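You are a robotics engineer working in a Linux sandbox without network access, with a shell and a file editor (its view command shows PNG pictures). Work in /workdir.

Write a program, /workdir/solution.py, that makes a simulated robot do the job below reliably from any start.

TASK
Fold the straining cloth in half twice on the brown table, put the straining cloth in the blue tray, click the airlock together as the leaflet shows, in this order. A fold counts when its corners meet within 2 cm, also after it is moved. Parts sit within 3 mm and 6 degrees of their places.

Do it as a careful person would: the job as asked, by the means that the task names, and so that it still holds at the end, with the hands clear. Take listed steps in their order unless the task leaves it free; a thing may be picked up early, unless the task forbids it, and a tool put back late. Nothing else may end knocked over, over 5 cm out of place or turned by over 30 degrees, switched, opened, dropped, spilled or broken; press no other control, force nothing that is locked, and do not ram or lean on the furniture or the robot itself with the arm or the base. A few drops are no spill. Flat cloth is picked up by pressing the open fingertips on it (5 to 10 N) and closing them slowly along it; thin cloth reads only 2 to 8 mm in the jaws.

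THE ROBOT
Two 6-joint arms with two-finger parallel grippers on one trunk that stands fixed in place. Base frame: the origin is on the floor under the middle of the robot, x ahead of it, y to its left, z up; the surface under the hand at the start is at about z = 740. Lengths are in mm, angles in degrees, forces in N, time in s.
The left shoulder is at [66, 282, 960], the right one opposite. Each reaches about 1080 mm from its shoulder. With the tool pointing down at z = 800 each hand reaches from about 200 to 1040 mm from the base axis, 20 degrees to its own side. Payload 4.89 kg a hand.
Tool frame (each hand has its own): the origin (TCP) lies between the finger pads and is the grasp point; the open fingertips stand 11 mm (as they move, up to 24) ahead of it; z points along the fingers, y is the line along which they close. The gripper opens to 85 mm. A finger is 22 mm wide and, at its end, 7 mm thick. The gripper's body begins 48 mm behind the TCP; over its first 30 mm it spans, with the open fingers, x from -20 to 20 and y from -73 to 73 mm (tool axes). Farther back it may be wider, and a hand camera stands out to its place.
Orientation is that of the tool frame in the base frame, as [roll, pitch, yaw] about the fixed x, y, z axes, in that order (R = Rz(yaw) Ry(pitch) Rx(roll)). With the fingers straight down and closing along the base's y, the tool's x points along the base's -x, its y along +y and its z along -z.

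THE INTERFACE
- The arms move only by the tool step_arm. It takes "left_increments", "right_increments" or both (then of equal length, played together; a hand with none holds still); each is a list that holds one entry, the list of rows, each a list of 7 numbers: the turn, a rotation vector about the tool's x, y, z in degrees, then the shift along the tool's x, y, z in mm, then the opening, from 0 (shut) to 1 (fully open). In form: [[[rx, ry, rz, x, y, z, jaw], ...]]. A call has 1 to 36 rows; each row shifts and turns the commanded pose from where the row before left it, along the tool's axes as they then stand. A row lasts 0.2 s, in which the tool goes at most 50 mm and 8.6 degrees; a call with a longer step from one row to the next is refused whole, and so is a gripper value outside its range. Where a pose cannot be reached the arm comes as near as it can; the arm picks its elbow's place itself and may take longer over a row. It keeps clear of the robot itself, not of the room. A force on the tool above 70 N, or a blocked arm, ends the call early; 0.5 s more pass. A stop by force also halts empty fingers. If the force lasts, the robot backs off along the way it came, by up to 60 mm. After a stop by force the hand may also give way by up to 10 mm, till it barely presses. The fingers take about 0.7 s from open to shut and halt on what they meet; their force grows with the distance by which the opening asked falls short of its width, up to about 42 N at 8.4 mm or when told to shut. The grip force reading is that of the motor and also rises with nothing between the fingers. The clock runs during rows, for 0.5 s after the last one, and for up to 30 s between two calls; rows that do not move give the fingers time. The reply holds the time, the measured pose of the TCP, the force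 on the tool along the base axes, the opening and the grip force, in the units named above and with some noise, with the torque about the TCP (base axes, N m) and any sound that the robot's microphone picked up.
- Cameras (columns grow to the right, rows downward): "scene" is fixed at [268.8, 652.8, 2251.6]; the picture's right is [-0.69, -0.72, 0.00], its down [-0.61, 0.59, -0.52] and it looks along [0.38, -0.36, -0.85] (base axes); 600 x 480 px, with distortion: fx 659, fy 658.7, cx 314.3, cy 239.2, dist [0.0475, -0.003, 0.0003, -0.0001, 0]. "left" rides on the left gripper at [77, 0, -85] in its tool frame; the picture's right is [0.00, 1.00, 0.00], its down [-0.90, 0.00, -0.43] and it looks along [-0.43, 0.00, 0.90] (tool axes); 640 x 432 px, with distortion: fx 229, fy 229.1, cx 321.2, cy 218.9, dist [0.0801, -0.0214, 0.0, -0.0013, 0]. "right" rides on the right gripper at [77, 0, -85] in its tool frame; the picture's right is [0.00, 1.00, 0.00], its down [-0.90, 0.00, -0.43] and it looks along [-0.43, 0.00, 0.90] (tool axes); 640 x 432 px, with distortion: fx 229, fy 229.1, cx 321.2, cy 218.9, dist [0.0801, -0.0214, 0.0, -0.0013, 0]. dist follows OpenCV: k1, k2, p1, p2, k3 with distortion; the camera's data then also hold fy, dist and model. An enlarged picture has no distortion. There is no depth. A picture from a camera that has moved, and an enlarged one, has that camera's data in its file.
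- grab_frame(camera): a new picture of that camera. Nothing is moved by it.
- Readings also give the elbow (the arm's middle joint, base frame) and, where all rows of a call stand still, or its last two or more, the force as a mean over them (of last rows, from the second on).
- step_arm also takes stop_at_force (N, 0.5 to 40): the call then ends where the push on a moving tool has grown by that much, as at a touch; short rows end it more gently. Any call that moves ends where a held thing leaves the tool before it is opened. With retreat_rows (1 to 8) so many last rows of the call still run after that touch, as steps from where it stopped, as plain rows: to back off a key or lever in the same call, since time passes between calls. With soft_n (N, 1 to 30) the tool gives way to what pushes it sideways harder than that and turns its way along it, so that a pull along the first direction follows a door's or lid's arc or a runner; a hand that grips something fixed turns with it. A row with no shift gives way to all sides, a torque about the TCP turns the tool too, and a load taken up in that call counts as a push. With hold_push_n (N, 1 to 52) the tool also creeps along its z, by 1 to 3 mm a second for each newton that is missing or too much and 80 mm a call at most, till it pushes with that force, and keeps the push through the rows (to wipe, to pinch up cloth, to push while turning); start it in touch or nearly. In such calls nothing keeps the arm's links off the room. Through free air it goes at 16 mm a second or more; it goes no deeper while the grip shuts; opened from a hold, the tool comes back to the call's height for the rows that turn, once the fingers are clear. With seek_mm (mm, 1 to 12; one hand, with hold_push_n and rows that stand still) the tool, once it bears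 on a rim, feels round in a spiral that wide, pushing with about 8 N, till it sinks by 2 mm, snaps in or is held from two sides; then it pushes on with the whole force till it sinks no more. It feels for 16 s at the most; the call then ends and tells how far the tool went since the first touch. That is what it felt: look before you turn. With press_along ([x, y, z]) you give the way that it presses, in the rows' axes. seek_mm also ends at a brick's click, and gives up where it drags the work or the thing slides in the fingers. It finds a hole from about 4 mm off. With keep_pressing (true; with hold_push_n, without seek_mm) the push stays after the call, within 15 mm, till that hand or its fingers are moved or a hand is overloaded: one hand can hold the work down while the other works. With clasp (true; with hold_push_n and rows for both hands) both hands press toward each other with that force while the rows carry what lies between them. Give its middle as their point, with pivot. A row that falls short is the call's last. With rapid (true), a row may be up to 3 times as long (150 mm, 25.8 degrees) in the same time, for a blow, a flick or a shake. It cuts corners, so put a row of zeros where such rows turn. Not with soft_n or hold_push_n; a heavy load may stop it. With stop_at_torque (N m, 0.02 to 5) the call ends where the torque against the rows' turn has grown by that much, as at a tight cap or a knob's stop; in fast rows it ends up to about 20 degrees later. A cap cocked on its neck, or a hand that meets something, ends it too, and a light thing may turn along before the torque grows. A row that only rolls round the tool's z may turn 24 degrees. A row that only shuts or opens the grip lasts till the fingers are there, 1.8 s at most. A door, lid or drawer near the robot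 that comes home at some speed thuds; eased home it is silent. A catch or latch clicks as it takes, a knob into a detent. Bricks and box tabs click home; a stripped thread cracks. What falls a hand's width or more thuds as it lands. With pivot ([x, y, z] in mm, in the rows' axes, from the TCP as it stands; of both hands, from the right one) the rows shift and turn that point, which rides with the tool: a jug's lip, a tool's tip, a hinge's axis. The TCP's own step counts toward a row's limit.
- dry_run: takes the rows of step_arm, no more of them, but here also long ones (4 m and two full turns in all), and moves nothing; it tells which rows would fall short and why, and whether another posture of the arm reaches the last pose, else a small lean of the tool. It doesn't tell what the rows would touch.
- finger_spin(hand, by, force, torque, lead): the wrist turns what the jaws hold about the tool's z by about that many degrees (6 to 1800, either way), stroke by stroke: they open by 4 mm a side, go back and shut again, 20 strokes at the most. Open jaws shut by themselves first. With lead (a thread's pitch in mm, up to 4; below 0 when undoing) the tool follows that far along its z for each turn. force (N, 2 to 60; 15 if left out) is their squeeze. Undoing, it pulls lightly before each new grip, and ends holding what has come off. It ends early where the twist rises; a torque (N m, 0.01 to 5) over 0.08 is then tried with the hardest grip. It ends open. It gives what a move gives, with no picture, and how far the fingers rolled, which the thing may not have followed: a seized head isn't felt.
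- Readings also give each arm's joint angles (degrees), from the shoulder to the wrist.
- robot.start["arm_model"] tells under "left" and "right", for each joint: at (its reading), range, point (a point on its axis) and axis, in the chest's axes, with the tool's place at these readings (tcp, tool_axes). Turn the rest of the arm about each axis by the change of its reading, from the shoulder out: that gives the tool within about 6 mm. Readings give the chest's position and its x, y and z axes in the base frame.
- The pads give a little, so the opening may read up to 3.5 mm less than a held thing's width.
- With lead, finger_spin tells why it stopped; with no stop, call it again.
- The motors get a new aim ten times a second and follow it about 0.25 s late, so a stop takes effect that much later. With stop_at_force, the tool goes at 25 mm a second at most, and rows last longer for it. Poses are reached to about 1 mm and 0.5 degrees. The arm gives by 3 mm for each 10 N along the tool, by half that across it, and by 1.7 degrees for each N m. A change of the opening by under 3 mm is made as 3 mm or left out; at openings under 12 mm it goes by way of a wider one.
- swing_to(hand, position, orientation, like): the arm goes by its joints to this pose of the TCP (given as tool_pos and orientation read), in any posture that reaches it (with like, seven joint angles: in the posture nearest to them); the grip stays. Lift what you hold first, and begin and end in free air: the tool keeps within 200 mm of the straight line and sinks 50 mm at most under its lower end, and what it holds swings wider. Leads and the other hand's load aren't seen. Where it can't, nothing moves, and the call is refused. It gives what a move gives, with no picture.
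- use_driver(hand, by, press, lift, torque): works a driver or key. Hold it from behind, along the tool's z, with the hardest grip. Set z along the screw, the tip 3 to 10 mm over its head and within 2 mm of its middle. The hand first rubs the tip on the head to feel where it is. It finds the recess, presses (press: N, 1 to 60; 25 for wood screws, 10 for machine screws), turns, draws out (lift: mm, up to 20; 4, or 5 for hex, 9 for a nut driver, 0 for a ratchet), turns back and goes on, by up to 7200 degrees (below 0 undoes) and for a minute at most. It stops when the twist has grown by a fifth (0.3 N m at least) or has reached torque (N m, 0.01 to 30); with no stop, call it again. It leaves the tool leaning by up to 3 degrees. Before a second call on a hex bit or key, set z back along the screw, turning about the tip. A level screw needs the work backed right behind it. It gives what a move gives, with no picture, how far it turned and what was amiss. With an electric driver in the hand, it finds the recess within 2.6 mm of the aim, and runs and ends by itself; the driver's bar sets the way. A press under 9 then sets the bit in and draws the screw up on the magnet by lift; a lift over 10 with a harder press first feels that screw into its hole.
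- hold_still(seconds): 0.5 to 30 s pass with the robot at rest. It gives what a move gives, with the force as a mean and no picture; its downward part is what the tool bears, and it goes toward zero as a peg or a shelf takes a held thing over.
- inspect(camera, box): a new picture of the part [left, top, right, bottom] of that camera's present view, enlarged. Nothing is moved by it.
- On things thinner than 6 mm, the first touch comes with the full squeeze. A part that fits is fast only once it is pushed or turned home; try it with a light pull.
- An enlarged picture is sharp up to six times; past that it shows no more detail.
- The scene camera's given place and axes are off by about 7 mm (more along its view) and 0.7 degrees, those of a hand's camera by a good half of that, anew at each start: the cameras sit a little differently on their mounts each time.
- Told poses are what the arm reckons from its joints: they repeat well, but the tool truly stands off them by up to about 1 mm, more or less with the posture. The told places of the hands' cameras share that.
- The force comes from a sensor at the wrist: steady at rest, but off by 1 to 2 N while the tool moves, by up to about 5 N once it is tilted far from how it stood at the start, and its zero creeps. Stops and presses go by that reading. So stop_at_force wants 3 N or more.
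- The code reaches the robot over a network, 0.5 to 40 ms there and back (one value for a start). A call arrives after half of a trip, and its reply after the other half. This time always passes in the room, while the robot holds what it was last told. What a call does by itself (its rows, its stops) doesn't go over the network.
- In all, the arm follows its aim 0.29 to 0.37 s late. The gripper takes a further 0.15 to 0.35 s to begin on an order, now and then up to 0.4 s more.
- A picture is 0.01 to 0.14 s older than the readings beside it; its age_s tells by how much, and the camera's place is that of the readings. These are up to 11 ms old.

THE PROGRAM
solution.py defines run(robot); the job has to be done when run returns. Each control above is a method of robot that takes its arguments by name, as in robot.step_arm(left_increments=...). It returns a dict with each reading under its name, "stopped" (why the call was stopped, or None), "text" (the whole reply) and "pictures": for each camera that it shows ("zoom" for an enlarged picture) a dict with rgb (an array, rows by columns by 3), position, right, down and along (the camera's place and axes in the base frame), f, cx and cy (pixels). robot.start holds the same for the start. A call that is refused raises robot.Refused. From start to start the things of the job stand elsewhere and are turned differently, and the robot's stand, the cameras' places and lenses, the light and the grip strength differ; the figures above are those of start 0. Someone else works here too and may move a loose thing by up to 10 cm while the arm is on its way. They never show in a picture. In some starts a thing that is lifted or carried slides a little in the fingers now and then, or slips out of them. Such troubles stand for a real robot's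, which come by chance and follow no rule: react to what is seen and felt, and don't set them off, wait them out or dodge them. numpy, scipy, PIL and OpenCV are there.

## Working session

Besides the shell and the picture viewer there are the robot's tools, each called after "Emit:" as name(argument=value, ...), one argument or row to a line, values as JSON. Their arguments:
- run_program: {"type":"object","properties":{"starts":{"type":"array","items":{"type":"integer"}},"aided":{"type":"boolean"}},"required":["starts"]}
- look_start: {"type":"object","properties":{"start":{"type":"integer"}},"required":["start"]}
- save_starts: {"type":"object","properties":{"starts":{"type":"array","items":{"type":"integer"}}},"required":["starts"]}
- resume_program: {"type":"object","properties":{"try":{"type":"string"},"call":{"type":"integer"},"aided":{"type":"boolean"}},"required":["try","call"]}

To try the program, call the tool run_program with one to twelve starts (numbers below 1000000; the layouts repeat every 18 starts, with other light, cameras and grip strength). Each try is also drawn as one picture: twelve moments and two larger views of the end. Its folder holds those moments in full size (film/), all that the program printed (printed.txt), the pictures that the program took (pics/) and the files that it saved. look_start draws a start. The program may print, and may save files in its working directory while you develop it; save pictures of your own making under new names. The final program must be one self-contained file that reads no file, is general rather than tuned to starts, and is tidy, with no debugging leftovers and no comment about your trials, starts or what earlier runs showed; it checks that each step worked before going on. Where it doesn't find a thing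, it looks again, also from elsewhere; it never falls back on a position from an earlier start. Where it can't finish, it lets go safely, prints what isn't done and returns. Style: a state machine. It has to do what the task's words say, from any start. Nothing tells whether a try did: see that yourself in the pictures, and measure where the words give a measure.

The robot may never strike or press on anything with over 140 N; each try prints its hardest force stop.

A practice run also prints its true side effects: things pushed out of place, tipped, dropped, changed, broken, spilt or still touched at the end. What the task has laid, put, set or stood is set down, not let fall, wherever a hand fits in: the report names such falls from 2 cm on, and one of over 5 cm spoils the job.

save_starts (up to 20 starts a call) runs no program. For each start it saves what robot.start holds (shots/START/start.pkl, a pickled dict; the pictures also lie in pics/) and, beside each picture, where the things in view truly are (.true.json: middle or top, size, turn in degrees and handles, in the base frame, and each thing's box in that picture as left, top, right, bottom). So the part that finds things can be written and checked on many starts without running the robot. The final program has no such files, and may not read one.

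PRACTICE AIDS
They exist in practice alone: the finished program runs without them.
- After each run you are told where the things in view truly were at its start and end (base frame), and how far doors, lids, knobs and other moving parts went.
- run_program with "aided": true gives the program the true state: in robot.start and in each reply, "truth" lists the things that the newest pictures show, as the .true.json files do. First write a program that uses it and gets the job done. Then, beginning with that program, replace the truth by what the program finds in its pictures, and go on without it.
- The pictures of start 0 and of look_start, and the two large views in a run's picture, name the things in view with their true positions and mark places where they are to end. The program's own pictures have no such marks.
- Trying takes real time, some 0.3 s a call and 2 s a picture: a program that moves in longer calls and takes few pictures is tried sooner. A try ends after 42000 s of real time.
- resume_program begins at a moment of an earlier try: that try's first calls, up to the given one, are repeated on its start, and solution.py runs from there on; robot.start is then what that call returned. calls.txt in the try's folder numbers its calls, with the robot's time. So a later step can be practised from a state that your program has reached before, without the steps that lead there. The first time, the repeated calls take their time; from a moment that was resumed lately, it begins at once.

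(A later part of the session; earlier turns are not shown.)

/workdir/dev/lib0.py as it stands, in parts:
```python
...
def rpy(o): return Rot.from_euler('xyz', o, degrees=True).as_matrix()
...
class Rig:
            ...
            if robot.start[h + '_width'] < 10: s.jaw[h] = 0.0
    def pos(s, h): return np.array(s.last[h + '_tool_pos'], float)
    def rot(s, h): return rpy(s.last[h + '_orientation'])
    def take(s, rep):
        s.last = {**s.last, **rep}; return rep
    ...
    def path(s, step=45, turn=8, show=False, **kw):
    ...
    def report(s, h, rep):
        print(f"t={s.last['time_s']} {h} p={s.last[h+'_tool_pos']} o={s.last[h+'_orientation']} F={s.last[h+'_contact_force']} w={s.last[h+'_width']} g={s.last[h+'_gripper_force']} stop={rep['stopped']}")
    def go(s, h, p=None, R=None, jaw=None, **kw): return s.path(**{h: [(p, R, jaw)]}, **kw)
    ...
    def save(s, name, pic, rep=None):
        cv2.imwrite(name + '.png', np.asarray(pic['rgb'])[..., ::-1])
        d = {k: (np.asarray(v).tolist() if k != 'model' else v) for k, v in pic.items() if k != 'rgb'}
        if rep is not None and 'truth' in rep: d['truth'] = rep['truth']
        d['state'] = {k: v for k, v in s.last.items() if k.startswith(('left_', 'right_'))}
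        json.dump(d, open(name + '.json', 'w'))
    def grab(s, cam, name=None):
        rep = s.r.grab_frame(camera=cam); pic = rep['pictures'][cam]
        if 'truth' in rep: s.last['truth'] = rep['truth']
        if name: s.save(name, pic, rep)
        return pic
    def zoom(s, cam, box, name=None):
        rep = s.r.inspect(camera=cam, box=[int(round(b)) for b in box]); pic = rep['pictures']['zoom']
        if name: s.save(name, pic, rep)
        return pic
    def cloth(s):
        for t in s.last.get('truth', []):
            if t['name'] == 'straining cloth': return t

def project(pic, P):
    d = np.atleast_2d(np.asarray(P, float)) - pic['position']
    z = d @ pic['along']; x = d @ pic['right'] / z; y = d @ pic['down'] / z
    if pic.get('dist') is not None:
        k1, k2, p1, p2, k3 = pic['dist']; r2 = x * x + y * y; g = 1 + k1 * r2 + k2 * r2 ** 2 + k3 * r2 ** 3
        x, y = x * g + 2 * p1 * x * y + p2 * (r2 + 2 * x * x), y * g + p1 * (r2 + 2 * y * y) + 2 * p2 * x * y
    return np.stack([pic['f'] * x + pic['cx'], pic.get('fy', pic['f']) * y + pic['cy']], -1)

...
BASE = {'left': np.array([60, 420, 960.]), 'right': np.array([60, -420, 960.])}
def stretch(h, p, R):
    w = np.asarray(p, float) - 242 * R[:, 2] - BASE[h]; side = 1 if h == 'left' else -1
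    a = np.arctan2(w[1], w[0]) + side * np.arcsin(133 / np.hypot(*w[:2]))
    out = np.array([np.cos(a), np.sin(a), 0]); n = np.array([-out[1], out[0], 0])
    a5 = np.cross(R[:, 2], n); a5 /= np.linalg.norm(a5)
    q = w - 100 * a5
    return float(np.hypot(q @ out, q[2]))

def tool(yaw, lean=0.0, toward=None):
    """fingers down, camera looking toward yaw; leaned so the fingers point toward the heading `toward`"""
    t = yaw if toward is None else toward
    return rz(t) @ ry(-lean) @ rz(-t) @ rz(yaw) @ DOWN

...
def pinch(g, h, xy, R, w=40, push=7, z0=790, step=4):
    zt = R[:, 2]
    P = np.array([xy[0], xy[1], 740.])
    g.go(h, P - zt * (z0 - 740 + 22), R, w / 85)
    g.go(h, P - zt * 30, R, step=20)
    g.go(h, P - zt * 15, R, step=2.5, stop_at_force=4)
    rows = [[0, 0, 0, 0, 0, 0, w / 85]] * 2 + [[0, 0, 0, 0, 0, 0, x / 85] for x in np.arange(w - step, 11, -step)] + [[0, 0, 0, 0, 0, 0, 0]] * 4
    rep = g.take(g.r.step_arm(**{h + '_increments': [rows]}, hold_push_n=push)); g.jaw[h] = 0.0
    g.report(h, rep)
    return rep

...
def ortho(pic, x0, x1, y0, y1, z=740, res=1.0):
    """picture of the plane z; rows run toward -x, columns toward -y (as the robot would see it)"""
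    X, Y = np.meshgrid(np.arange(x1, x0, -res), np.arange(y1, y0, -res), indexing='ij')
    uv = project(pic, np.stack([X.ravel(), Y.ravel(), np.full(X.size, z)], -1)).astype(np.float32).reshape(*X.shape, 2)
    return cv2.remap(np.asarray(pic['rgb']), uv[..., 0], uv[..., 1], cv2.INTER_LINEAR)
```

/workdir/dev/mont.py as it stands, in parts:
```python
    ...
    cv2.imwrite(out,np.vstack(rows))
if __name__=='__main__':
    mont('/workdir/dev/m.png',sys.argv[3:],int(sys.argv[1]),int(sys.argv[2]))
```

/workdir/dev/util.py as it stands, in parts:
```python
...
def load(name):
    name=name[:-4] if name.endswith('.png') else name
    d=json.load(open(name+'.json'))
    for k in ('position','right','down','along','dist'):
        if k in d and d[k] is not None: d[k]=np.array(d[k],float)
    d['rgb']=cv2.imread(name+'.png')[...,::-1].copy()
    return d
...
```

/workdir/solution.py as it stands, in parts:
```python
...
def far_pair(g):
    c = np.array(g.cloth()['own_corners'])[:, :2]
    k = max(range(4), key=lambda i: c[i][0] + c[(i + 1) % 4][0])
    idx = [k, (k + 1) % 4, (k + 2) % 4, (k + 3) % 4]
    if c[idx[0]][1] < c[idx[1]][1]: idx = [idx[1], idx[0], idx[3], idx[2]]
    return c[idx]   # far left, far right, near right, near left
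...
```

View /workdir/dev/m.png

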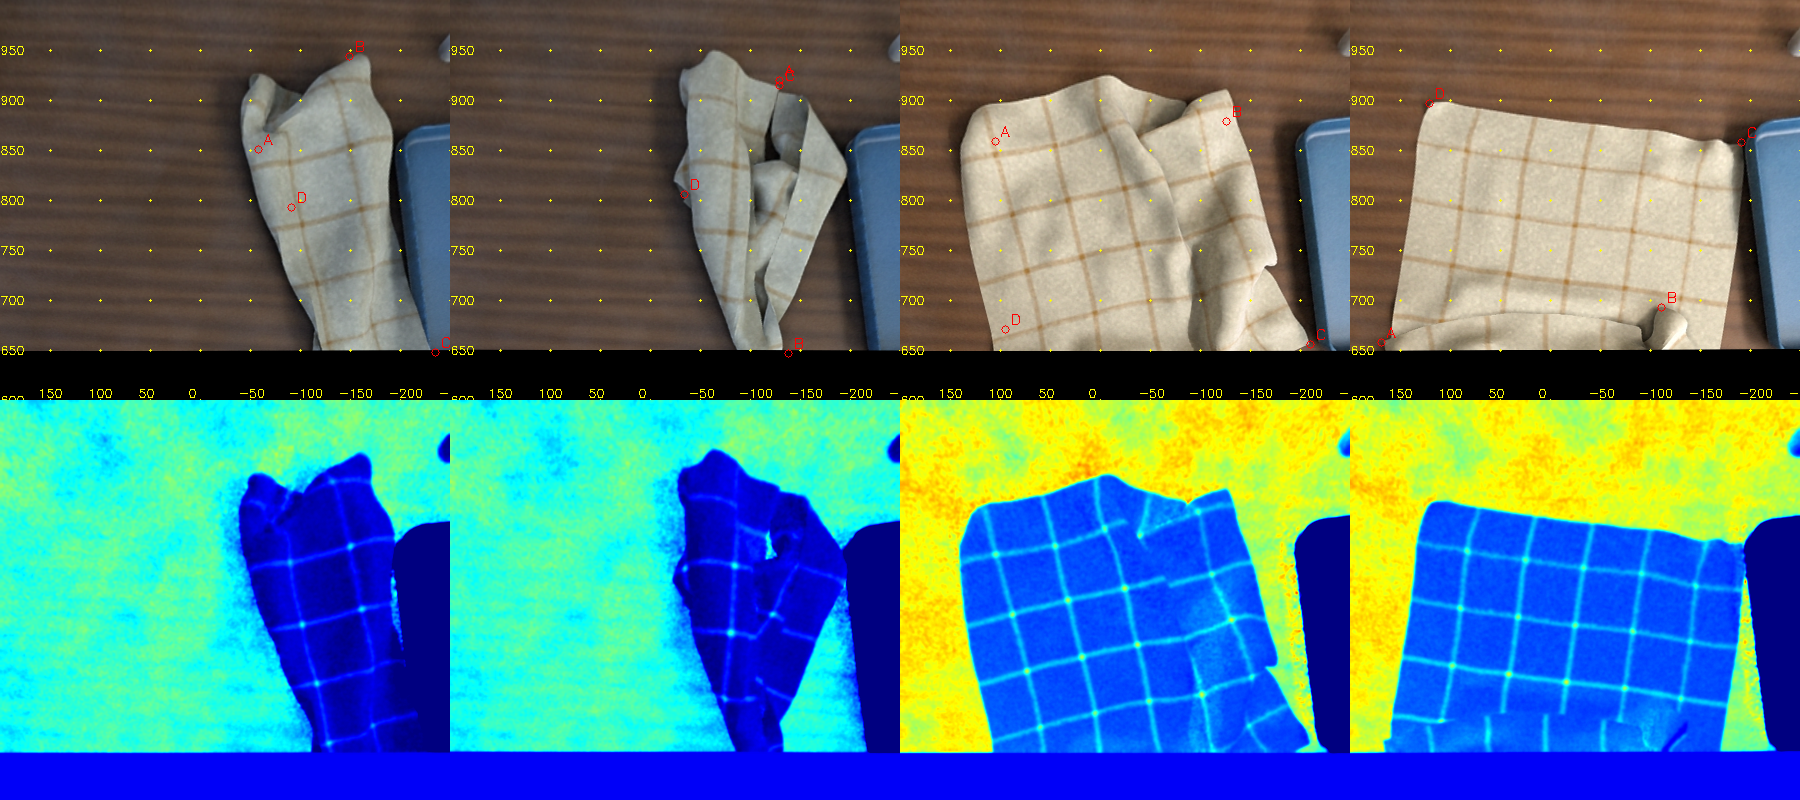

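```bash
cd /workdir; cat > dev/mock.py <<'EOF'
"""kinematic stand-in for the robot: only to catch coding errors and reach problems"""
import sys; sys.path.insert(0,'/workdir/dev')
import numpy as np, cv2, pickle, json, os
from lib0 import rpy, Rot, stretch, project
class Refused(Exception): pass
class Mock:
    Refused = Refused
    def __init__(s, start=2, corners=None):
        s.start = pickle.load(open(f'/workdir/shots/{start}/start.pkl','rb'))
        s.things = {}
        for c in ('scene','left','right'):
            for t in json.load(open(f'/workdir/shots/{start}/pics/000_{c}.true.json'))['things']: s.things[t['name']] = t
        c = s.things['straining cloth']; c['own_corners'] = corners or [[615,160,741],[935,160,741],[935,-160,741],[615,-160,741]]; c['lies_open'] = 1.0
        s.start['truth'] = list(s.things.values())
        s.p = {h: np.array(s.start[h+'_tool_pos']) for h in ('left','right')}; s.R = {h: rpy(s.start[h+'_orientation']) for h in s.p}; s.w = {h: 85. for h in s.p}; s.t = 0
        s.mount = {}
        for h in s.p:
            pic = s.start['pictures'][h]
            s.mount[h] = {k: s.R[h].T @ (pic[k] - (s.p[h] if k == 'position' else 0)) for k in ('position','right','down','along')}
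    def reply(s, pics={}, stopped=None):
        d = dict(stopped=stopped, text='', time_s=round(s.t,1), pictures=pics, truth=list(s.things.values()))
        for h in s.p:
            d.update({h+'_tool_pos': np.round(s.p[h],1).tolist(), h+'_orientation': np.round(Rot.from_matrix(s.R[h]).as_euler('xyz',degrees=True),1).tolist(), h+'_contact_force':[0,0,0], h+'_torque':[0,0,0], h+'_width': max(2.0,round(s.w[h],1)), h+'_gripper_force':0, h+'_joint angles': s.start[h+'_joint angles'], h+'_elbow': s.start[h+'_elbow']})
        return d
    def step_arm(s, left_increments=None, right_increments=None, **kw):
        n = set()
        for h, inc in (('left',left_increments),('right',right_increments)):
            if inc is None: continue
            rows = inc[0]; n.add(len(rows)); assert 1 <= len(rows) <= 36, len(rows)
            json.dumps(rows)
            for k, r in enumerate(rows):
                if kw.get('stop_at_force') and k >= 4 and len(rows) > 5: break
                assert np.linalg.norm(r[:3]) <= 8.6 or (abs(r[0])+abs(r[1]) < 1e-6 and abs(r[2]) <= 24), r
                assert np.linalg.norm(r[3:6]) <= 50 and 0 <= r[6] <= 1, r
                s.p[h] = s.p[h] + s.R[h] @ r[3:6]; s.R[h] = s.R[h] @ Rot.from_rotvec(r[:3],degrees=True).as_matrix(); s.w[h] = r[6]*85
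                if stretch(h, s.p[h], s.R[h]) > 816: print('  !! reach', h, np.round(s.p[h]), round(stretch(h, s.p[h], s.R[h])))
        assert len(n) == 1
        s.t += 0.2*n.pop()+0.5
        return s.reply()
    def hold_still(s, seconds): s.t += seconds; return s.reply()
    def cam(s, h):
        pic = dict(s.start['pictures'][h])
        if h != 'scene': pic.update({k: s.R[h] @ v + (s.p[h] if k == 'position' else 0) for k, v in s.mount[h].items()})
        return pic
    def draw(s, pic, shape):
        im = np.full((*shape,3), (95,69,48), np.uint8)
        cv2.fillPoly(im, [np.clip(project({**pic,'dist':None}, s.things['straining cloth']['own_corners']),-5000,5000).astype(np.int32)], (200,189,166))
        pic['rgb'] = im; return pic
    def grab_frame(s, camera): pic = s.cam(camera); return s.reply({camera: s.draw(pic, pic['rgb'].shape[:2])})
    def inspect(s, camera, box):
        pic = s.cam(camera); H, W = pic['rgb'].shape[:2]
        assert 0 <= box[0] < box[2] <= W and 0 <= box[1] < box[3] <= H, box
        k = min(640/(box[2]-box[0]), 640/(box[3]-box[1]))
        pic = {**{a: pic[a] for a in ('position','right','down','along')}, 'f': pic['f']*k, 'cx': (pic['cx']-box[0])*k, 'cy': (pic['cy']-box[1])*k}
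        return s.reply({'zoom': s.draw(pic, (int((box[3]-box[1])*k), int((box[2]-box[0])*k)))})
if __name__ == '__main__':
    for st in map(int, sys.argv[1:]):
        d = f'/tmp/mock/x_start{st}'; os.makedirs(d, exist_ok=True); os.chdir(d)
        ns = {'__name__':'solution'}; exec(compile(open('/workdir/solution.py').read(),'solution.py','exec'), ns); ns['run'](Mock(st % 18))
EOF
cat > dev/lib2.py <<'EOF'
import os
HANDS = ('left', 'right')
def u(a): return np.array([np.cos(np.radians(a)), np.sin(np.radians(a))])
def head(v): return float(np.degrees(np.arctan2(v[1], v[0])))
def wrap(a): return (a + 180) % 360 - 180
def tcp(tip, R): return np.asarray(tip, float) - 24 * R[:, 2]
def tip(g, h): return g.pos(h) + 24 * g.rot(h)[:, 2]
def unit(v): return v / np.linalg.norm(v)
def posed(h, p, yaw, lean=0, toward=None, axis=False):
    t = head(np.asarray(p[:2]) - BASE[h][:2]) if toward is None else toward
    if axis: t = yaw if abs(wrap(yaw - t)) < 90 else yaw + 180
    for l in range(lean, 56, 2):
        R = tool(yaw, l, t)
        if stretch(h, tcp(p, R), R) < 806: break
    return R
def quiet(g, h, rep): pass
Rig.report = quiet
def show(g, tag):
    print(f"{tag} t={g.last['time_s']} rt={time.time()-g.t0:.0f} " + ' '.join(f"{h[0]}: {np.round(tip(g,h),1).tolist()} F={g.last[h+'_contact_force']} w={g.last[h+'_width']} g={g.last[h+'_gripper_force']}" for h in HANDS), (g.last['stopped'] or '')[:70])
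def tips(g, step=45, **kw):
    """hand=[(tip, yaw or R, width)]"""
    ways = {}
    for h in HANDS:
        if h in kw:
            ways[h] = []
            for p, y, w in kw.pop(h):
                R = y if isinstance(y, np.ndarray) else posed(h, p, y)
                ways[h].append((tcp(p, R), R, None if w is None else w / 85))
    rep = g.path(step=step, **ways, **kw)
    if 'out of reach' in rep['text']: print([l for l in rep['text'].split('\n') if 'out of reach' in l])
    return rep
def view(g, h, pts, name):
    if not hasattr(g, 'cam'):
        g.cam = {}
        for k in HANDS:
            p = g.r.start['pictures'][k]; R, t = rpy(g.r.start[k + '_orientation']), np.array(g.r.start[k + '_tool_pos'])
            g.cam[k] = (p, {a: R.T @ (p[a] - (t if a == 'position' else 0)) for a in ('position', 'right', 'down', 'along')})
    R, t = g.rot(h), g.pos(h)
    p = {**g.cam[h][0], **{k: R @ v + (t if k == 'position' else 0) for k, v in g.cam[h][1].items()}}
    uv = project(p, pts)
    rep = g.r.inspect(camera=h, box=[int(v) for v in [*np.maximum(uv.min(0), 0), *np.minimum(uv.max(0), [640, 432])]])
    if 'truth' in rep: g.last['truth'] = rep['truth']
    g.save(name, rep['pictures']['zoom'], rep)
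    return rep['pictures']['zoom']
def outline(pic, yc):
    x0, x1, y0, y1 = 604, 1000, yc - 230, yc + 230
    o = cv2.GaussianBlur(ortho(pic, x0, x1, y0, y1, 743, 1.0).astype(np.float32), (0, 0), 1) + 4
    rg = np.log(o[..., 0] / o[..., 1]); ok = o.sum(2) > 20
    wood = np.percentile(rg[ok], 80)
    m = (ok & (rg < wood - 0.115) & (rg > wood - 0.40)).astype(np.uint8)
    m = cv2.morphologyEx(m, cv2.MORPH_CLOSE, np.ones((5, 5), np.uint8)); m = cv2.morphologyEx(m, cv2.MORPH_OPEN, cv2.getStructuringElement(cv2.MORPH_ELLIPSE, (5, 5)))
    c = max(cv2.findContours(m, cv2.RETR_EXTERNAL, cv2.CHAIN_APPROX_NONE)[0], key=cv2.contourArea)[:, 0].astype(float)
    return np.stack([x1 - c[:, 1], y1 - c[:, 0]], -1)
def top(g, name):
    yc = g.yc
    g.path(left=[([680, 330, 1000], tool(-45), 1)], right=[([790, yc - 10, 1075], tool(80, 12, 0), 1)])
    pic = view(g, 'right', [[790 + a, yc + b, 740] for a in (-215, 215) for b in (-225, 225)], name)
    c = g.cloth(); print(name, c['own_corners'], c['lies_open'], c['top_z'])
    return outline(pic, yc)
def vertex(c, d):
    """the outline's farthest point along heading d, and the heading of its bisector"""
    i = int(np.argmax(c @ u(d))); n = len(c)
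    a = next(c[(i + k) % n] for k in range(n) if np.linalg.norm(c[(i + k) % n] - c[i]) > 30)
    b = next(c[(i - k) % n] for k in range(n) if np.linalg.norm(c[(i - k) % n] - c[i]) > 30)
    return c[i], head(unit(a - c[i]) + unit(b - c[i]))
def pinch2(g, spec, tag, push=7, clear=75, step=5, axis=True):
    """spec: hand -> (xy, yaw, w)"""
    Rs = {h: posed(h, [*xy, 740 + clear], yaw, axis=axis) for h, (xy, yaw, w) in spec.items()}
    tips(g, **{h: [([*xy, 900], yaw, w), ([*xy, 740 + clear], Rs[h], w), ([*xy, 760], Rs[h], w), ([*xy, 744], Rs[h], w)] for h, (xy, yaw, w) in spec.items()})
    n = int(max((w - 12) // step for _, _, w in spec.values()))
    rows = {h + '_increments': [[[0, 0, 0, 0, 0, 0, float(x) / 85] for x in [w] * 1 + list(np.linspace(w, 12, n + 1)[1:]) + [0] * g.zeros]] for h, (_, _, w) in spec.items()}
    rep = g.take(g.r.step_arm(**rows, hold_push_n=push))
    for h in spec: g.jaw[h] = 0.0
    show(g, tag + ' pinched')
    tips(g, step=15, **{h: [(tip(g, h) + [0, 0, 30], Rs[h], None)] for h in spec})
    show(g, tag + ' raised')
    for h in spec: g.zoom(h, [220, 130, 420, 300], tag + h[0])
    return all(g.last[h + '_width'] > 0.7 for h in spec)
def release(g, hands, w, press=False, wipe=None):
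    if press:
        rows = [[0, 0, 0, 0, 0, 0, float(x) / 85] for x in [0, 12, *np.linspace(12, w, 4)[1:], w]]
        g.take(g.r.step_arm(**{h + '_increments': [rows] for h in hands}, hold_push_n=3))
    else:
        g.take(g.r.step_arm(**{h + '_increments': [[[0, 0, 0, 0, 0, 0, w / 85]]] for h in hands}))
    for h in hands: g.jaw[h] = w / 85
    d = np.zeros(3) if wipe is None else np.array([*wipe, 0])
    g.path(**{h: [(g.pos(h) + d, None, None), (g.pos(h) + d + [0, 0, 25], None, None), (g.pos(h) + d + [0, 0, 90], None, None)] for h in hands}, step=45 if wipe is None else 15)
def spread(g, tag, grips, d, w, way, L, press, long_drag):
    spec = {h: (p + d * u(b), b if abs(b) < 150 else wrap(b + 180), w) for h, (p, b) in grips.items()}
    if not pinch2(g, spec, tag):
        release(g, HANDS, w); return False
    tl, tr = tip(g, 'left'), tip(g, 'right'); r = np.linalg.norm(tl - tr) / 2; turn = 90 - head(tl - tr); yc = g.yc
    Y = {h: float(np.clip(spec[h][1] + turn, -150, 150)) for h in HANDS}; S = {'left': 1, 'right': -1}
    def via(pts, r, **kw): return tips(g, **{h: [([x, yc + S[h] * r, 740 + z], Y[h], None) for x, z in pts] for h in HANDS}, **kw)
    xh = 700 if way > 0 else 900
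    via([((tl[0] + tr[0]) / 4 + xh / 2, 200), (xh, L + 45)], r - 3)
    if g.last['stopped']: show(g, tag + ' lifted')
    tips(g, step=4, stop_at_force=3, **{h: [([xh, yc + S[h] * min(r + 70, 175), 740 + L + 45], g.rot(h), None)] for h in HANDS})
    show(g, tag + ' taut')
    r = np.linalg.norm(tip(g, 'left') - tip(g, 'right')) / 2 - 6; print('span', round(2 * r + 12))
    if min(g.last[h + '_width'] for h in HANDS) < 0.7: r = 120
    if way > 0:
        if long_drag: via([(580, L + 20), (580, 190), (760, 90), (915, 20), (920, 5)], r, step=35)
        else: via([(595, L + 25), (905, 20), (920, 5)], r, step=35)
    else: via([(985, L + 25), (650, 25), (635, 5)], r, step=35)
    show(g, tag + ' laid')
    release(g, HANDS, w, press)
    return True
def fold(g, tag, jobs, w, inset, lean, wipe):
    """jobs: hand -> (point on the edge, where it goes, yaw)"""
    n = unit(np.mean([b - a for a, b, _ in jobs.values()], 0))
    if not pinch2(g, {h: (a + inset * n, yaw, w) for h, (a, b, yaw) in jobs.items()}, tag, axis=False):
        release(g, list(jobs), w); return False
    ways = {}
    for h, (a, b, yaw) in jobs.items():
        p0, p1 = a + inset * n, b - (inset + w / 2 - 4) * n; ways[h] = []
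        for t in np.linspace(0.2, 1, 7):
            f = (1 - np.cos(np.pi * t)) / 2; p = [*(p0 + f * (p1 - p0)), 748 + 95 * np.sin(np.pi * t)]
            R = posed(h, p, yaw) if t < 0.4 else tool(yaw, lean * min(1, (t - 0.35) / 0.5), head(-n))
            ways[h].append((p, R, None))
    tips(g, **ways); show(g, tag + ' over')
    for h in jobs: g.zoom(h, [170, 90, 470, 330], tag + 'o' + h[0])
    release(g, list(jobs), 14 if wipe else 24, wipe=45 * n if wipe else None)
    return True
def ordered(g):
    c = np.array(g.cloth()['own_corners'])[:, :2]
    k = max(range(4), key=lambda i: c[i][0] + c[(i + 1) % 4][0])
    idx = [k, (k + 1) % 4, (k + 2) % 4, (k + 3) % 4]
    if c[idx[0]][1] < c[idx[1]][1]: idx = [idx[1], idx[0], idx[3], idx[2]]
    return idx   # far left, far right, near right, near left
def own(g): return np.array(g.cloth()['own_corners'])
EOF
cat > dev/e4.py <<'EOF'
def run(robot):
    g = Rig(robot); g.t0 = time.time()
    st = int(os.getcwd().split('start')[-1].split('_')[0]); v = (st // 18) % 12
    g.yc = 15 if st % 18 == 2 else -10; g.zeros = 4
    c = top(g, 'd0top')
    D, E, B = (np.array([773., 53]), -100), (np.array([735., -146]), 56), (np.array([898., 48]), -155)
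    d, w = [(22, 32), (28, 40), (34, 48)][v // 4]
    way = 1 if v % 4 < 2 else -1
    print('variant', v, d, w, way)
    grips = {'left': D if v % 2 == 0 else B, 'right': E}
    first = True
    for it in range(1, 5):
        ok = spread(g, f'd{it}', grips, d, w, way, 340 if first else 305, press=(v // 2 + v) % 2 == 0 and not first, long_drag=first)
        c = top(g, f'd{it}top')
        if ok: way = -way; first = False
        elif first:
            d, w = 28, 44; continue
        k = own(g); sides = [np.linalg.norm(k[i] - k[(i + 1) % 4]) for i in range(4)]; print('sides', np.round(sides))
        if g.cloth()['lies_open'] > 0.93 and min(sides) > 300: break
        if it == 3 and v % 3: return
        grips = {'left': vertex(c, 45 if way > 0 else 135), 'right': vertex(c, -45 if way > 0 else -135)}
        print('grips', grips)
    else: return
    w, inset = [(30, 20), (22, 16), (30, 9), (40, 14)][v % 4]
    wipe = v // 4 != 1; lean = [0, 30, 30][v // 4]
    print('fold', w, inset, wipe, lean)
    idx = ordered(g)
    for k in range(2):
        c = own(g)[idx, :2]; e = unit(c[1] - c[0]); f = unit(c[2] - c[3])
        ok = fold(g, f'f1{k}', {'left': (c[0] + 16 * e, c[3] + 16 * f, head(e)), 'right': (c[1] - 16 * e, c[2] - 16 * f, head(-e))}, w, inset, lean, wipe)
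        o = top(g, f'f1{k}top')
        if ok: break
        w, inset = 36, 24
    else: return
    c = own(g)[idx, :2]; print('gaps', c[0] - c[3], c[1] - c[2])
    fr, fl = vertex(o, -45)[0], vertex(o, 45)[0]; s = [75, 35][v % 2]
    a, b = c[2] + s * unit(fr - c[2]), c[3] + s * unit(fl - c[3])
    if fold(g, 'f2', {'right': (a, b, head(fr - c[2]))}, 36, 25, lean, wipe):
        top(g, 'f2top')
        c = own(g)[idx, :2]; print('gaps', c - c[3])
        pinch2(g, {'left': (c[3] + 34 * u(-45), -45, 44)}, 'f3')
        tips(g, left=[(tip(g, 'left') + [60, -60, 150], -45, None)]); sc2 = view(g, 'right', [[790 + a, g.yc + b, 740] for a in (-215, 215) for b in (-225, 225)], 'f3top'); show(g, 'stack'); print(own(g)[idx])
EOF
cat dev/lib0.py dev/lib2.py dev/e4.py > solution.py; python3 dev/mock.py 2 60 | cut -c1-200; python3 dev/mock.py 20 42 74 96 110 132 146 168 182 204 | grep -E '!!|Error'
```

```text
d0top [[615, 160, 741], [935, 160, 741], [935, -160, 741], [615, -160, 741]] 1.0 806.0
variant 0 22 32 1
d1 pinched t=8.1 rt=0 l: [769.2, 31.3, 744.0] F=[0, 0, 0] w=2.0 g=0 r: [747.4, -128.0, 744.1] F=[0, 0, 0] w=2.0 g=0 
d1 raised t=9.0 rt=0 l: [769.2, 31.3, 774.0] F=[0, 0, 0] w=2.0 g=0 r: [747.4, -127.9, 774.1] F=[0, 0, 0] w=2.0 g=0 
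d1 taut t=15.8 rt=0 l: [700.0, 107.7, 1125.0] F=[0, 0, 0] w=2.0 g=0 r: [699.9, -77.6, 1124.9] F=[0, 0, 0] w=2.0 g=0 
span 185
d1 laid t=20.5 rt=0 l: [920.0, 101.7, 745.0] F=[0, 0, 0] w=2.0 g=0 r: [920.2, -71.8, 745.1] F=[0, 0, 0] w=2.0 g=0 
d1top [[615, 160, 741], [935, 160, 741], [935, -160, 741], [615, -160, 741]] 1.0 806.0
sides [320. 320. 320. 320.]
fold 30 20 True 0
f10 pinched t=29.6 rt=0 l: [914.9, 143.9, 744.1] F=[0, 0, 0] w=2.0 g=0 r: [915.1, -143.9, 744.0] F=[0, 0, 0] w=2.0 g=0 
f10 raised t=30.5 rt=0 l: [914.9, 143.9, 774.1] F=[0, 0, 0] w=2.0 g=0 r: [915.1, -143.9, 774.0] F=[0, 0, 0] w=2.0 g=0 
f10 over t=33.4 rt=0 l: [646.0, 144.0, 748.0] F=[0, 0, 0] w=2.0 g=0 r: [646.0, -143.9, 747.9] F=[0, 0, 0] w=2.0 g=0 
f10top [[615, 160, 741], [935, 160, 741], [935, -160, 741], [615, -160, 741]] 1.0 806.0
gaps [320   0] [320   0]
f2 pinched t=44.7 rt=0 l: [680.1, 330.0, 975.9] F=[0, 0, 0] w=85.0 g=0 r: [690.2, -135.3, 744.0] F=[0, 0, 0] w=2.0 g=0 
f2 raised t=45.6 rt=0 l: [680.1, 330.0, 975.9] F=[0, 0, 0] w=85.0 g=0 r: [690.2, -135.3, 774.0] F=[0, 0, 0] w=2.0 g=0 
f2 over t=48.3 rt=0 l: [680.1, 330.0, 975.9] F=[0, 0, 0] w=85.0 g=0 r: [689.8, 120.8, 748.0] F=[0, 0, 0] w=2.0 g=0 
f2top [[615, 160, 741], [935, 160, 741], [935, -160, 741], [615, -160, 741]] 1.0 806.0
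gaps [[ 320    0]
 [ 320 -320]
 [   0 -320]
 [   0    0]]
f3 pinched t=59.6 rt=0 l: [638.9, 135.9, 744.1] F=[0, 0, 0] w=2.0 g=0 r: [794.8, 4.9, 1051.5] F=[0, 0, 0] w=85.0 g=0 
f3 raised t=60.5 rt=0 l: [638.9, 135.9, 774.1] F=[0, 0, 0] w=2.0 g=0 r: [794.8, 4.9, 1051.5] F=[0, 0, 0] w=85.0 g=0 
stack t=61.8 rt=0 l: [698.9, 76.0, 924.1] F=[0, 0, 0] w=2.0 g=0 r: [794.8, 4.9, 1051.5] F=[0, 0, 0] w=85.0 g=0 
[[ 935  160  741]
 [ 935 -160  741]
 [ 615 -160  741]
 [ 615  160  741]]
d0top [[615, 160, 741], [935, 160, 741], [935, -160, 741], [615, -160, 741]] 1.0 806.0
variant 3 22 32 -1
d1 pinched t=8.3 rt=0 l: [878.1, 38.7, 744.0] F=[0, 0, 0] w=2.0 g=0 r: [747.4, -128.0, 744.1] F=[0, 0, 0] w=2.0 g=0 
d1 raised t=9.2 rt=0 l: [878.1, 38.7, 774.0] F=[0, 0, 0] w=2.0 g=0 r: [747.4, -127.9, 774.1] F=[0, 0, 0] w=2.0 g=0 
d1 taut t=16.0 rt=0 l: [899.9, 108.0, 1124.9] F=[0, 0, 0] w=2.0 g=0 r: [900.0, -127.9, 1125.0] F=[0, 0, 0] w=2.0 g=0 
span 236
d1 laid t=20.1 rt=0 l: [635.1, 102.3, 745.0] F=[0, 0, 0] w=2.0 g=0 r: [634.7, -121.6, 745.2] F=[0, 0, 0] w=2.0 g=0 
d1top [[615, 160, 741], [935, 160, 741], [935, -160, 741], [615, -160, 741]] 1.0 806.0
sides [320. 320. 320. 320.]
fold 40 14 True 0
f10 pinched t=30.8 rt=0 l: [921.0, 143.9, 744.1] F=[0, 0, 0] w=2.0 g=0 r: [920.9, -143.9, 743.9] F=[0, 0, 0] w=2.0 g=0 
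f10 raised t=31.7 rt=0 l: [921.0, 143.9, 774.1] F=[0, 0, 0] w=2.0 g=0 r: [920.9, -143.9, 773.9] F=[0, 0, 0] w=2.0 g=0 
f10 over t=34.6 rt=0 l: [645.0, 144.2, 747.9] F=[0, 0, 0] w=2.0 g=0 r: [645.0, -144.1, 748.1] F=[0, 0, 0] w=2.0 g=0 
f10top [[615, 160, 741], [935, 160, 741], [935, -160, 741], [615, -160, 741]] 1.0 806.0
gaps [320   0] [320   0]
f2 pinched t=45.7 rt=0 l: [680.1, 329.9, 976.0] F=[0, 0, 0] w=85.0 g=0 r: [650.0, -135.3, 744.0] F=[0, 0, 0] w=2.0 g=0 
f2 raised t=46.6 rt=0 l: [680.1, 329.9, 976.0] F=[0, 0, 0] w=85.0 g=0 r: [650.0, -135.3, 774.0] F=[0, 0, 0] w=2.0 g=0 
f2 over t=49.3 rt=0 l: [680.1, 329.9, 976.0] F=[0, 0, 0] w=85.0 g=0 r: [650.2, 120.9, 747.9] F=[0, 0, 0] w=2.0 g=0 
f2top [[615, 160, 741], [935, 160, 741], [935, -160, 741], [615, -160, 741]] 1.0 806.0
gaps [[ 320    0]
 [ 320 -320]
 [   0 -320]
 [   0    0]]
f3 pinched t=60.4 rt=0 l: [639.0, 136.0, 744.0] F=[0, 0, 0] w=2.0 g=0 r: [795.0, -20.0, 1051.6] F=[0, 0, 0] w=85.0 g=0 
f3 raised t=61.3 rt=0 l: [639.0, 136.0, 774.0] F=[0, 0, 0] w=2.0 g=0 r: [795.0, -20.0, 1051.6] F=[0, 0, 0] w=85.0 g=0 
stack t=62.6 rt=0 l: [698.9, 76.0, 924.0] F=[0, 0, 0] w=2.0 g=0 r: [795.0, -20.0, 1051.6] F=[0, 0, 0] w=85.0 g=0 
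[[ 935  160  741]
 [ 935 -160  741]
 [ 615 -160  741]
 [ 615  160  741]]
  !! reach right [690. 133. 769.] 820
  !! reach right [690. 133. 769.] 820
  !! reach right [690. 133. 769.] 820
  !! reach right [690. 133. 794.] 822
  !! reach right [690. 133. 826.] 826
  !! reach right [690. 133. 859.] 831
  !! reach right [699. 121. 878.] 818
  !! reach right [690. 133. 769.] 821
  !! reach right [690. 133. 769.] 821
  !! reach right [690. 133. 769.] 821
  !! reach right [690. 133. 794.] 823
  !! reach right [690. 133. 826.] 826
  !! reach right [690. 133. 859.] 831
  !! reach right [699. 121. 878.] 818
  !! reach right [690. 133. 769.] 820
  !! reach right [690. 133. 769.] 820
  !! reach right [690. 144. 769.] 829
  !! reach right [690. 155. 769.] 837
  !! reach right [690. 166. 769.] 846
  !! reach right [690. 178. 769.] 854
  !! reach right [690. 178. 782.] 855
  !! reach right [690. 178. 794.] 856
  !! reach right [690. 178. 807.] 857
  !! reach right [690. 177. 820.] 859
  !! reach right [690. 177. 833.] 861
  !! reach right [690. 177. 846.] 863
  !! reach right [690. 177. 859.] 865
  !! reach right [699. 162. 879.] 848
  !! reach right [708. 146. 898.] 831
  !! reach right [717. 130. 918.] 816
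  !! reach right [ 920. -111.  859.] 817
  !! reach right [650. 163. 769.] 817
  !! reach right [650. 178. 769.] 829
  !! reach right [650. 178. 781.] 830
  !! reach right [650. 178. 794.] 831
  !! reach right [650. 178. 807.] 832
  !! reach right [650. 178. 820.] 834
  !! reach right [650. 178. 833.] 836
  !! reach right [650. 178. 846.] 838
  !! reach right [650. 178. 859.] 840
  !! reach right [663. 160. 878.] 823
  !! reach right [690. 133. 769.] 820
  !! reach right [690. 133. 769.] 820
  !! reach right [690. 144. 769.] 828
  !! reach right [690. 155. 769.] 837
  !! reach right [690. 166. 769.] 846
  !! reach right [690. 178. 769.] 854
  !! reach right [690. 178. 781.] 855
  !! reach right [690. 178. 794.] 856
  !! reach right [690. 178. 807.] 857
  !! reach right [690. 178. 820.] 859
  !! reach right [690. 178. 833.] 861
  !! reach right [690. 177. 846.] 862
  !! reach right [690. 177. 859.] 864
  !! reach right [699. 162. 879.] 848
  !! reach right [708. 146. 898.] 831
  !! reach right [650. 163. 769.] 817
  !! reach right [650. 178. 769.] 829
  !! reach right [650. 178. 781.] 830
  !! reach right [650. 178. 794.] 831
  !! reach right [650. 178. 807.] 833
  !! reach right [650. 178. 820.] 834
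  !! reach right [650. 178. 833.] 836
  !! reach right [650. 178. 846.] 838
  !! reach right [650. 178. 859.] 840
  !! reach right [663. 160. 878.] 823
```

```bash
cd /workdir; python3 - <<'EOF'
s=open('dev/e4.py').read()
s=s.replace("""    if fold(g, 'f2', {'right': (a, b,""","""    g.go('right', [680, -380, 1000], tool(45))
    if fold(g, 'f2', {'left': (a, b,""")
s=s.replace("""        pinch2(g, {'left': (c[3] + 34""","""        g.go('right', [680, -380, 1000], tool(90))
        pinch2(g, {'left': (c[3] + 34""")
s=s.replace("sc2 = view(g, 'right', [[790 + a, g.yc + b, 740] for a in (-215, 215) for b in (-225, 225)], 'f3top')","view(g, 'right', [[700 + a, 70, 740 + b] for a in (-150, 150) for b in (-50, 200)], 'f3side')")
open('dev/e4.py','w').write(s)
EOF
cat dev/lib0.py dev/lib2.py dev/e4.py > solution.py;  python3 dev/mock.py 2 24 42 56 74 96 114 128 146 168 186 200 | grep -E '!!|Error'
```

```text
  !! reach right [ 920. -111.  859.] 817
```

Emit:
run_program(
  starts=[2,24,42,56,74,96,114,128,146,168,186,200],
  aided=true,
)

```text
start 2: the program ran to its end; ended at 95 s after 44 calls; force stops 1, the hardest at 70 N; side effects: none; picture: runs/005_start2/film.png
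truly, at the start (base frame, mm): straining cloth middle [805.0, -14.0, 760.0], its own corners [[813.0, 72.0, 741.0], [895.0, 36.0, 754.0], [722.0, -89.0, 741.0], [772.0, 51.0, 749.0]], 26% lying open; brown table top [918.0, -25.0, 740.0], turned -90.0 degrees; tray top [769.0, -320.0, 744.0], turned -83.0 degrees; starter jar middle [935.0, 277.0, 804.0], turned -71.0 degrees; airlock bell middle [957.0, -250.0, 756.0], turned 38.0 degrees; airlock chamber middle [742.0, 295.0, 781.0], turned -11.0 degrees; airlock cap middle [984.0, -310.0, 748.0], turned -1.0 degrees; drying block middle [742.0, 295.0, 752.0], turned -101.0 degrees; blue tray middle [769.0, -320.0, 751.0], turned -83.0 degrees
truly, at the end (base frame, mm): straining cloth middle [840.0, 152.0, 752.0], its own corners [[618.0, 192.0, 754.0], [919.0, 202.0, 763.0], [866.0, 38.0, 745.0], [851.0, 237.0, 742.0]], 33% lying open; brown table top [918.0, -25.0, 740.0], turned -90.0 degrees; tray top [769.0, -320.0, 744.0], turned -83.0 degrees; starter jar middle [935.0, 277.0, 804.0], turned -71.0 degrees; airlock bell middle [957.0, -250.0, 756.0], turned 38.0 degrees; airlock chamber middle [742.0, 295.0, 781.0], turned -11.0 degrees; airlock cap middle [984.0, -310.0, 748.0], turned -1.0 degrees; drying block middle [742.0, 295.0, 752.0], turned -101.0 degrees
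.1] w=2.0 g=14.4 
d1top [[696.0, 183.0, 743.0], [730.0, -78.0, 741.0], [865.0, -116.0, 762.0], [900.0, 141.0, 751.0]] 0.59 770.0
sides [263. 142. 260. 208.]
grips {'left': (array([691., 180.]), -56.29817225721097), 'right': (array([645., -71.]), 33.491597656334946)}
d2 pinched t=44.0 rt=718 l: [703.9, 161.4, 740.7] F=[-0.1, -1.2, 6.6] w=2.0 g=9.8 r: [665.1, -58.4, 741.7] F=[-0.2, 1.0, 7.6] w=0.8 g=1.9 
d2 raised t=45.1 rt=737 l: [703.5, 162.3, 767.0] F=[-0.2, -0.1, 0.4] w=2.0 g=9.5 r: [664.3, -58.7, 767.3] F=[-0.8, 0.0, -0.9] w=0.4 g=0.0 stopped in row 3 (right hand): the held thing left the tool; the comma
d2top [[687.0, 186.0, 744.0], [728.0, -72.0, 741.0], [864.0, -120.0, 760.0], [894.0, 143.0, 758.0]] 0.59 770.0
sides [261. 145. 265. 212.]
grips {'left': (array([683., 183.]), -58.310124703080064), 'right': (array([642., -66.]), 37.40535663140855)}
d3 pinched t=61.6 rt=925 l: [695.9, 163.0, 740.7] F=[0.3, -1.9, 8.7] w=1.6 g=41.2 r: [660.9, -51.5, 741.9] F=[0.2, 1.2, 6.1] w=1.2 g=1.2 
d3 raised t=62.9 rt=945 l: [695.4, 163.4, 767.0] F=[-0.1, 0.1, 0.3] w=1.6 g=40.9 r: [659.7, -51.9, 768.3] F=[-0.5, 0.5, 0.0] w=0.8 g=0.2 
d3 taut t=70.1 rt=1025 l: [899.8, 189.1, 1089.9] F=[0.8, -0.6, -0.1] w=1.6 g=41.2 r: [900.7, -159.7, 1089.8] F=[-0.5, 0.4, -0.4] w=0.8 g=0.0 
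span 349
d3 laid t=74.2 rt=1070 l: [634.2, 182.1, 746.2] F=[0.3, 0.0, 0.8] w=1.6 g=40.9 r: [635.5, -153.3, 745.6] F=[-0.6, 0.3, 0.2] w=0.8 g=0.1 
d3top [[618.0, 192.0, 754.0], [919.0, 202.0, 763.0], [866.0, 38.0, 745.0], [851.0, 237.0, 742.0]] 0.33 782.0
sides [301. 173. 200. 238.]
grips {'left': (array([967., 238.]), -142.71108065936934), 'right': (array([927.,  66.]), 135.0)}
['right hand out of reach, approached as far as the arm can: row 17 (row 17: joint 3 at its end (1 is at the shoulder); short by 4.0 mm and 2.0 degrees)']
d4 pinched t=86.9 rt=1125 l: [949.2, 223.1, 864.5] F=[-2.9, 1.2, 6.6] w=22.6 g=1.3 r: [921.9, 76.7, 839.7] F=[-0.5, -1.5, 0.0] w=21.4 g=0.1 
['right hand out of reach, approached as far as the arm can: row 1 (row 1: joint 3 at its end (1 is at the shoulder); short by 7.0 mm and 7.0 degrees)']
d4 raised t=88.5 rt=1130 l: [949.7, 222.7, 868.3] F=[0.1, 0.0, -0.1] w=0.0 g=33.2 r: [922.2, 76.7, 839.6] F=[-0.2, -1.1, -0.4] w=0.0 g=32.5 
d4top [[618.0, 192.0, 754.0], [919.0, 202.0, 763.0], [866.0, 38.0, 745.0], [851.0, 237.0, 742.0]] 0.33 782.0
sides [301. 173. 200. 238.]
grips {'left': (array([966., 237.]), -141.60954245350828), 'right': (array([924.,  63.]), 133.4015638547283)}

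start 24: the program ran to its end; ended at 75 s after 35 calls; force stops 0; side effects: none; picture: runs/005_start24/film.png
truly, at the start (base frame, mm): straining cloth middle [805.0, -14.0, 760.0], its own corners [[813.0, 72.0, 741.0], [895.0, 36.0, 754.0], [722.0, -89.0, 741.0], [772.0, 51.0, 749.0]], 26% lying open; brown table top [918.0, -25.0, 740.0], turned -90.0 degrees; tray top [787.0, -336.0, 744.0], turned -88.0 degrees; starter jar middle [872.0, 275.0, 804.0], turned -109.0 degrees; airlock bell middle [1065.0, -206.0, 756.0], turned -4.0 degrees; airlock chamber middle [741.0, 232.0, 781.0], turned -19.0 degrees; airlock cap middle [949.0, -271.0, 748.0], turned -33.0 degrees; blue tray middle [787.0, -336.0, 751.0], turned -88.0 degrees; drying block middle [741.0, 232.0, 752.0], turned -109.0 degrees
truly, at the end (base frame, mm): straining cloth middle [827.0, 96.0, 746.0], its own corners [[646.0, 163.0, 747.0], [911.0, 72.0, 746.0], [953.0, 130.0, 741.0], [918.0, 20.0, 741.0]], 38% lying open; brown table top [918.0, -25.0, 740.0], turned -90.0 degrees; tray top [787.0, -336.0, 744.0], turned -88.0 degrees; starter jar middle [872.0, 275.0, 804.0], turned -109.0 degrees; airlock bell middle [1065.0, -206.0, 756.0], turned -4.0 degrees; airlock chamber middle [741.0, 232.0, 781.0], turned -19.0 degrees; airlock cap middle [949.0, -271.0, 748.0], turned -33.0 degrees; drying block middle [741.0, 232.0, 752.0], turned -109.0 degrees
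2 32 1
d1 pinched t=14.8 rt=209 l: [880.3, 39.5, 740.9] F=[0.2, 0.5, 7.6] w=4.1 g=38.2 r: [748.6, -127.0, 742.1] F=[-0.5, 1.2, 8.1] w=2.9 g=5.1 
d1 raised t=16.0 rt=237 l: [879.8, 40.2, 766.9] F=[-0.2, 0.2, -0.3] w=4.1 g=37.9 r: [748.3, -127.6, 767.5] F=[0.0, -0.1, -0.9] w=2.3 g=4.4 
d1 taut t=21.8 rt=373 l: [699.0, 133.7, 1125.1] F=[0.4, -0.6, -0.2] w=3.5 g=37.8 r: [700.9, -154.0, 1125.1] F=[-0.2, 0.8, -0.7] w=2.3 g=4.4 stopped in row 13 (right hand): the force on the tool changed by as mu
span 288
d1 laid t=26.6 rt=476 l: [920.7, 126.2, 744.8] F=[0.0, -0.2, 0.9] w=3.5 g=37.9 r: [920.1, -148.3, 745.4] F=[0.2, -0.2, 0.2] w=2.3 g=4.4 
d1top [[857.0, 181.0, 741.0], [930.0, 137.0, 743.0], [872.0, -154.0, 741.0], [693.0, -105.0, 741.0]] 0.56 784.0
sides [ 85. 297. 186. 330.]
grips {'left': (array([840., 156.]), -46.30128110124998), 'right': (array([ 701., -106.]), 33.70182774278903)}
d2 pinched t=43.9 rt=683 l: [856.2, 140.9, 740.4] F=[-0.9, -1.0, 8.3] w=1.7 g=37.5 r: [720.4, -94.1, 741.8] F=[1.1, 1.2, 6.4] w=1.7 g=5.9 
d2 raised t=45.1 rt=707 l: [855.5, 141.3, 765.7] F=[0.2, -0.3, -0.4] w=1.7 g=38.2 r: [719.5, -93.8, 767.4] F=[0.7, 0.4, -1.5] w=1.7 g=5.3 
d2 taut t=49.3 rt=784 l: [900.1, 139.3, 1090.1] F=[0.4, -1.1, -0.1] w=1.7 g=38.1 r: [901.1, -160.2, 1089.9] F=[-0.1, -0.2, -0.5] w=0.0 g=0.0 stopped in row 5 (right hand): the held thing left the tool; the comma
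span 300
d2 laid t=53.4 rt=847 l: [634.5, 109.5, 745.5] F=[0.9, -0.4, 1.3] w=1.7 g=37.6 r: [634.8, -130.1, 744.7] F=[1.1, 0.0, -0.7] w=0.0 g=0.1 
d2top [[646.0, 163.0, 747.0], [911.0, 72.0, 746.0], [953.0, 130.0, 741.0], [918.0, 20.0, 741.0]] 0.38 775.0
sides [280.  72. 115. 307.]
grips {'left': (array([958., 210.]), -116.77083352406743), 'right': (array([911., -24.]), 114.83653493658306)}
['right hand out of reach, approached as far as the arm can: row 13 (row 13: joint 3 at its end (1 is at the shoulder); short by 13.0 mm and 7.0 degrees)']
d3 pinched t=68.2 rt=915 l: [953.3, 196.3, 801.0] F=[-0.1, -0.1, 0.3] w=0.0 g=30.4 r: [896.6, 19.9, 810.6] F=[0.8, 0.2, -0.4] w=0.0 g=27.4 
['right hand out of reach, approached as far as the arm can: row 1 (row 1: joint 3 at its end (1 is at the shoulder); short by 3.0 mm and 3.0 degrees)']
d3 raised t=69.2 rt=919 l: [952.8, 196.3, 808.6] F=[-0.1, -0.2, 0.0] w=0.0 g=30.8 r: [895.1, 19.1, 815.2] F=[0.1, 1.8, -0.7] w=0.0 g=26.8 
d3top [[646.0, 163.0, 747.0], [911.0, 72.0, 746.0], [953.0, 130.0, 741.0], [918.0, 20.0, 741.0]] 0.38 775.0
sides [280.  72. 115. 307.]

start 42: the program ran to its end; ended at 103 s after 38 calls; force stops 0; side effects: none; picture: runs/005_start42/film.png
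truly, at the start (base frame, mm): straining cloth middle [805.0, -14.0, 760.0], its own corners [[813.0, 72.0, 741.0], [895.0, 36.0, 754.0], [722.0, -89.0, 741.0], [772.0, 51.0, 749.0]], 26% lying open; brown table top [918.0, -25.0, 740.0], turned -90.0 degrees; tray top [787.0, -336.0, 744.0], turned -88.0 degrees; starter jar middle [872.0, 275.0, 804.0], turned -109.0 degrees; airlock bell middle [1065.0, -206.0, 756.0], turned -4.0 degrees; airlock chamber middle [741.0, 232.0, 781.0], turned -19.0 degrees; airlock cap middle [949.0, -271.0, 748.0], turned -33.0 degrees; drying block middle [741.0, 232.0, 752.0], turned -109.0 degrees
truly, at the end (base frame, mm): straining cloth middle [728.0, -41.0, 750.0], its own corners [[792.0, 56.0, 741.0], [772.0, -219.0, 744.0], [689.0, -100.0, 741.0], [651.0, 86.0, 741.0]], 58% lying open; brown table top [918.0, -25.0, 740.0], turned -90.0 degrees; tray top [787.0, -336.0, 744.0], turned -88.0 degrees; starter jar middle [872.0, 275.0, 804.0], turned -109.0 degrees; airlock bell middle [1065.0, -206.0, 756.0], turned -4.0 degrees; airlock chamber middle [741.0, 232.0, 781.0], turned -19.0 degrees; airlock cap middle [949.0, -271.0, 748.0], turned -33.0 degrees; drying block middle [741.0, 232.0, 752.0], turned -109.0 degrees
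9.0]] 0.26 806.0
variant 2 22 32 -1
d1 pinched t=15.4 rt=253 l: [769.8, 31.4, 742.2] F=[0.1, -1.0, 7.4] w=2.1 g=3.1 r: [747.5, -126.0, 741.7] F=[-0.4, 0.8, 5.8] w=2.1 g=5.4 
d1 raised t=16.6 rt=283 l: [769.2, 31.3, 768.7] F=[0.4, -0.3, -0.4] w=1.7 g=2.2 r: [747.3, -125.8, 768.0] F=[-0.1, -0.3, -0.4] w=2.1 g=5.0 
d1 taut t=23.0 rt=408 l: [900.6, 115.7, 1125.1] F=[0.6, 0.0, 0.4] w=1.7 g=2.5 r: [900.7, -135.9, 1125.2] F=[-0.9, 0.3, 1.0] w=2.1 g=5.2 stopped in row 15 (left hand): the force on the tool changed by as muc
span 252
d1 laid t=27.3 rt=490 l: [635.3, 110.1, 744.5] F=[0.8, -0.6, 0.2] w=1.7 g=2.2 r: [634.5, -128.4, 746.0] F=[0.0, 0.0, 0.3] w=2.1 g=5.3 
d1top [[864.0, 149.0, 741.0], [869.0, -126.0, 741.0], [632.0, -104.0, 741.0], [633.0, 100.0, 741.0]] 0.63 772.0
sides [275. 238. 204. 236.]
grips {'left': (array([881., 141.]), -131.18592516570965), 'right': (array([ 889., -120.]), 160.58802428658774)}
d2 pinched t=51.4 rt=777 l: [866.5, 126.1, 741.7] F=[0.1, -0.9, 6.3] w=2.3 g=10.9 r: [870.0, -112.6, 741.8] F=[0.1, 1.1, 6.7] w=1.7 g=3.6 
d2 raised t=52.7 rt=802 l: [865.7, 126.4, 767.9] F=[0.6, 0.0, -0.4] w=2.3 g=11.0 r: [869.7, -113.1, 767.2] F=[-0.6, 0.1, -0.4] w=1.3 g=2.3 
d2 taut t=58.1 rt=890 l: [700.0, 139.4, 1090.3] F=[0.4, 0.3, -0.3] w=2.3 g=10.8 r: [700.1, -158.9, 1090.4] F=[-0.5, -0.5, 0.0] w=0.8 g=0.0 stopped in row 11 (right hand): the force on the tool changed by as mu
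span 298
d2 laid t=62.5 rt=962 l: [921.8, 132.1, 746.2] F=[0.4, 0.3, 0.3] w=2.3 g=11.0 r: [919.4, -153.2, 744.3] F=[-0.8, 0.0, 0.4] w=0.8 g=0.0 
d2top [[931.0, 148.0, 741.0], [664.0, 122.0, 759.0], [691.0, 116.0, 741.0], [635.0, 153.0, 770.0]] 0.29 793.0
sides [269.  33.  73. 297.]
grips {'left': (array([635., 175.]), -51.86813415281128), 'right': (array([633.,  37.]), 48.88821459745476)}
d3 pinched t=84.0 rt=1252 l: [647.8, 157.6, 744.4] F=[0.7, 0.1, 7.3] w=4.0 g=8.8 r: [646.3, 53.2, 742.3] F=[0.8, 1.2, 6.6] w=7.6 g=35.2 
d3 raised t=86.0 rt=1285 l: [647.4, 158.2, 771.9] F=[0.1, 0.1, -0.7] w=1.7 g=44.2 r: [646.1, 53.5, 769.3] F=[-0.3, 0.1, -0.6] w=2.3 g=13.1 
d3 taut t=93.5 rt=1377 l: [901.3, 113.3, 1089.8] F=[0.4, 0.2, 0.2] w=1.7 g=43.5 r: [899.7, -132.9, 1090.8] F=[-0.8, 0.6, 0.9] w=2.3 g=12.8 
span 246
d3 laid t=97.5 rt=1427 l: [633.0, 107.0, 746.9] F=[1.1, 0.4, 2.5] w=1.7 g=44.0 r: [635.1, -127.7, 745.6] F=[0.4, 0.0, 2.9] w=2.3 g=13.0 
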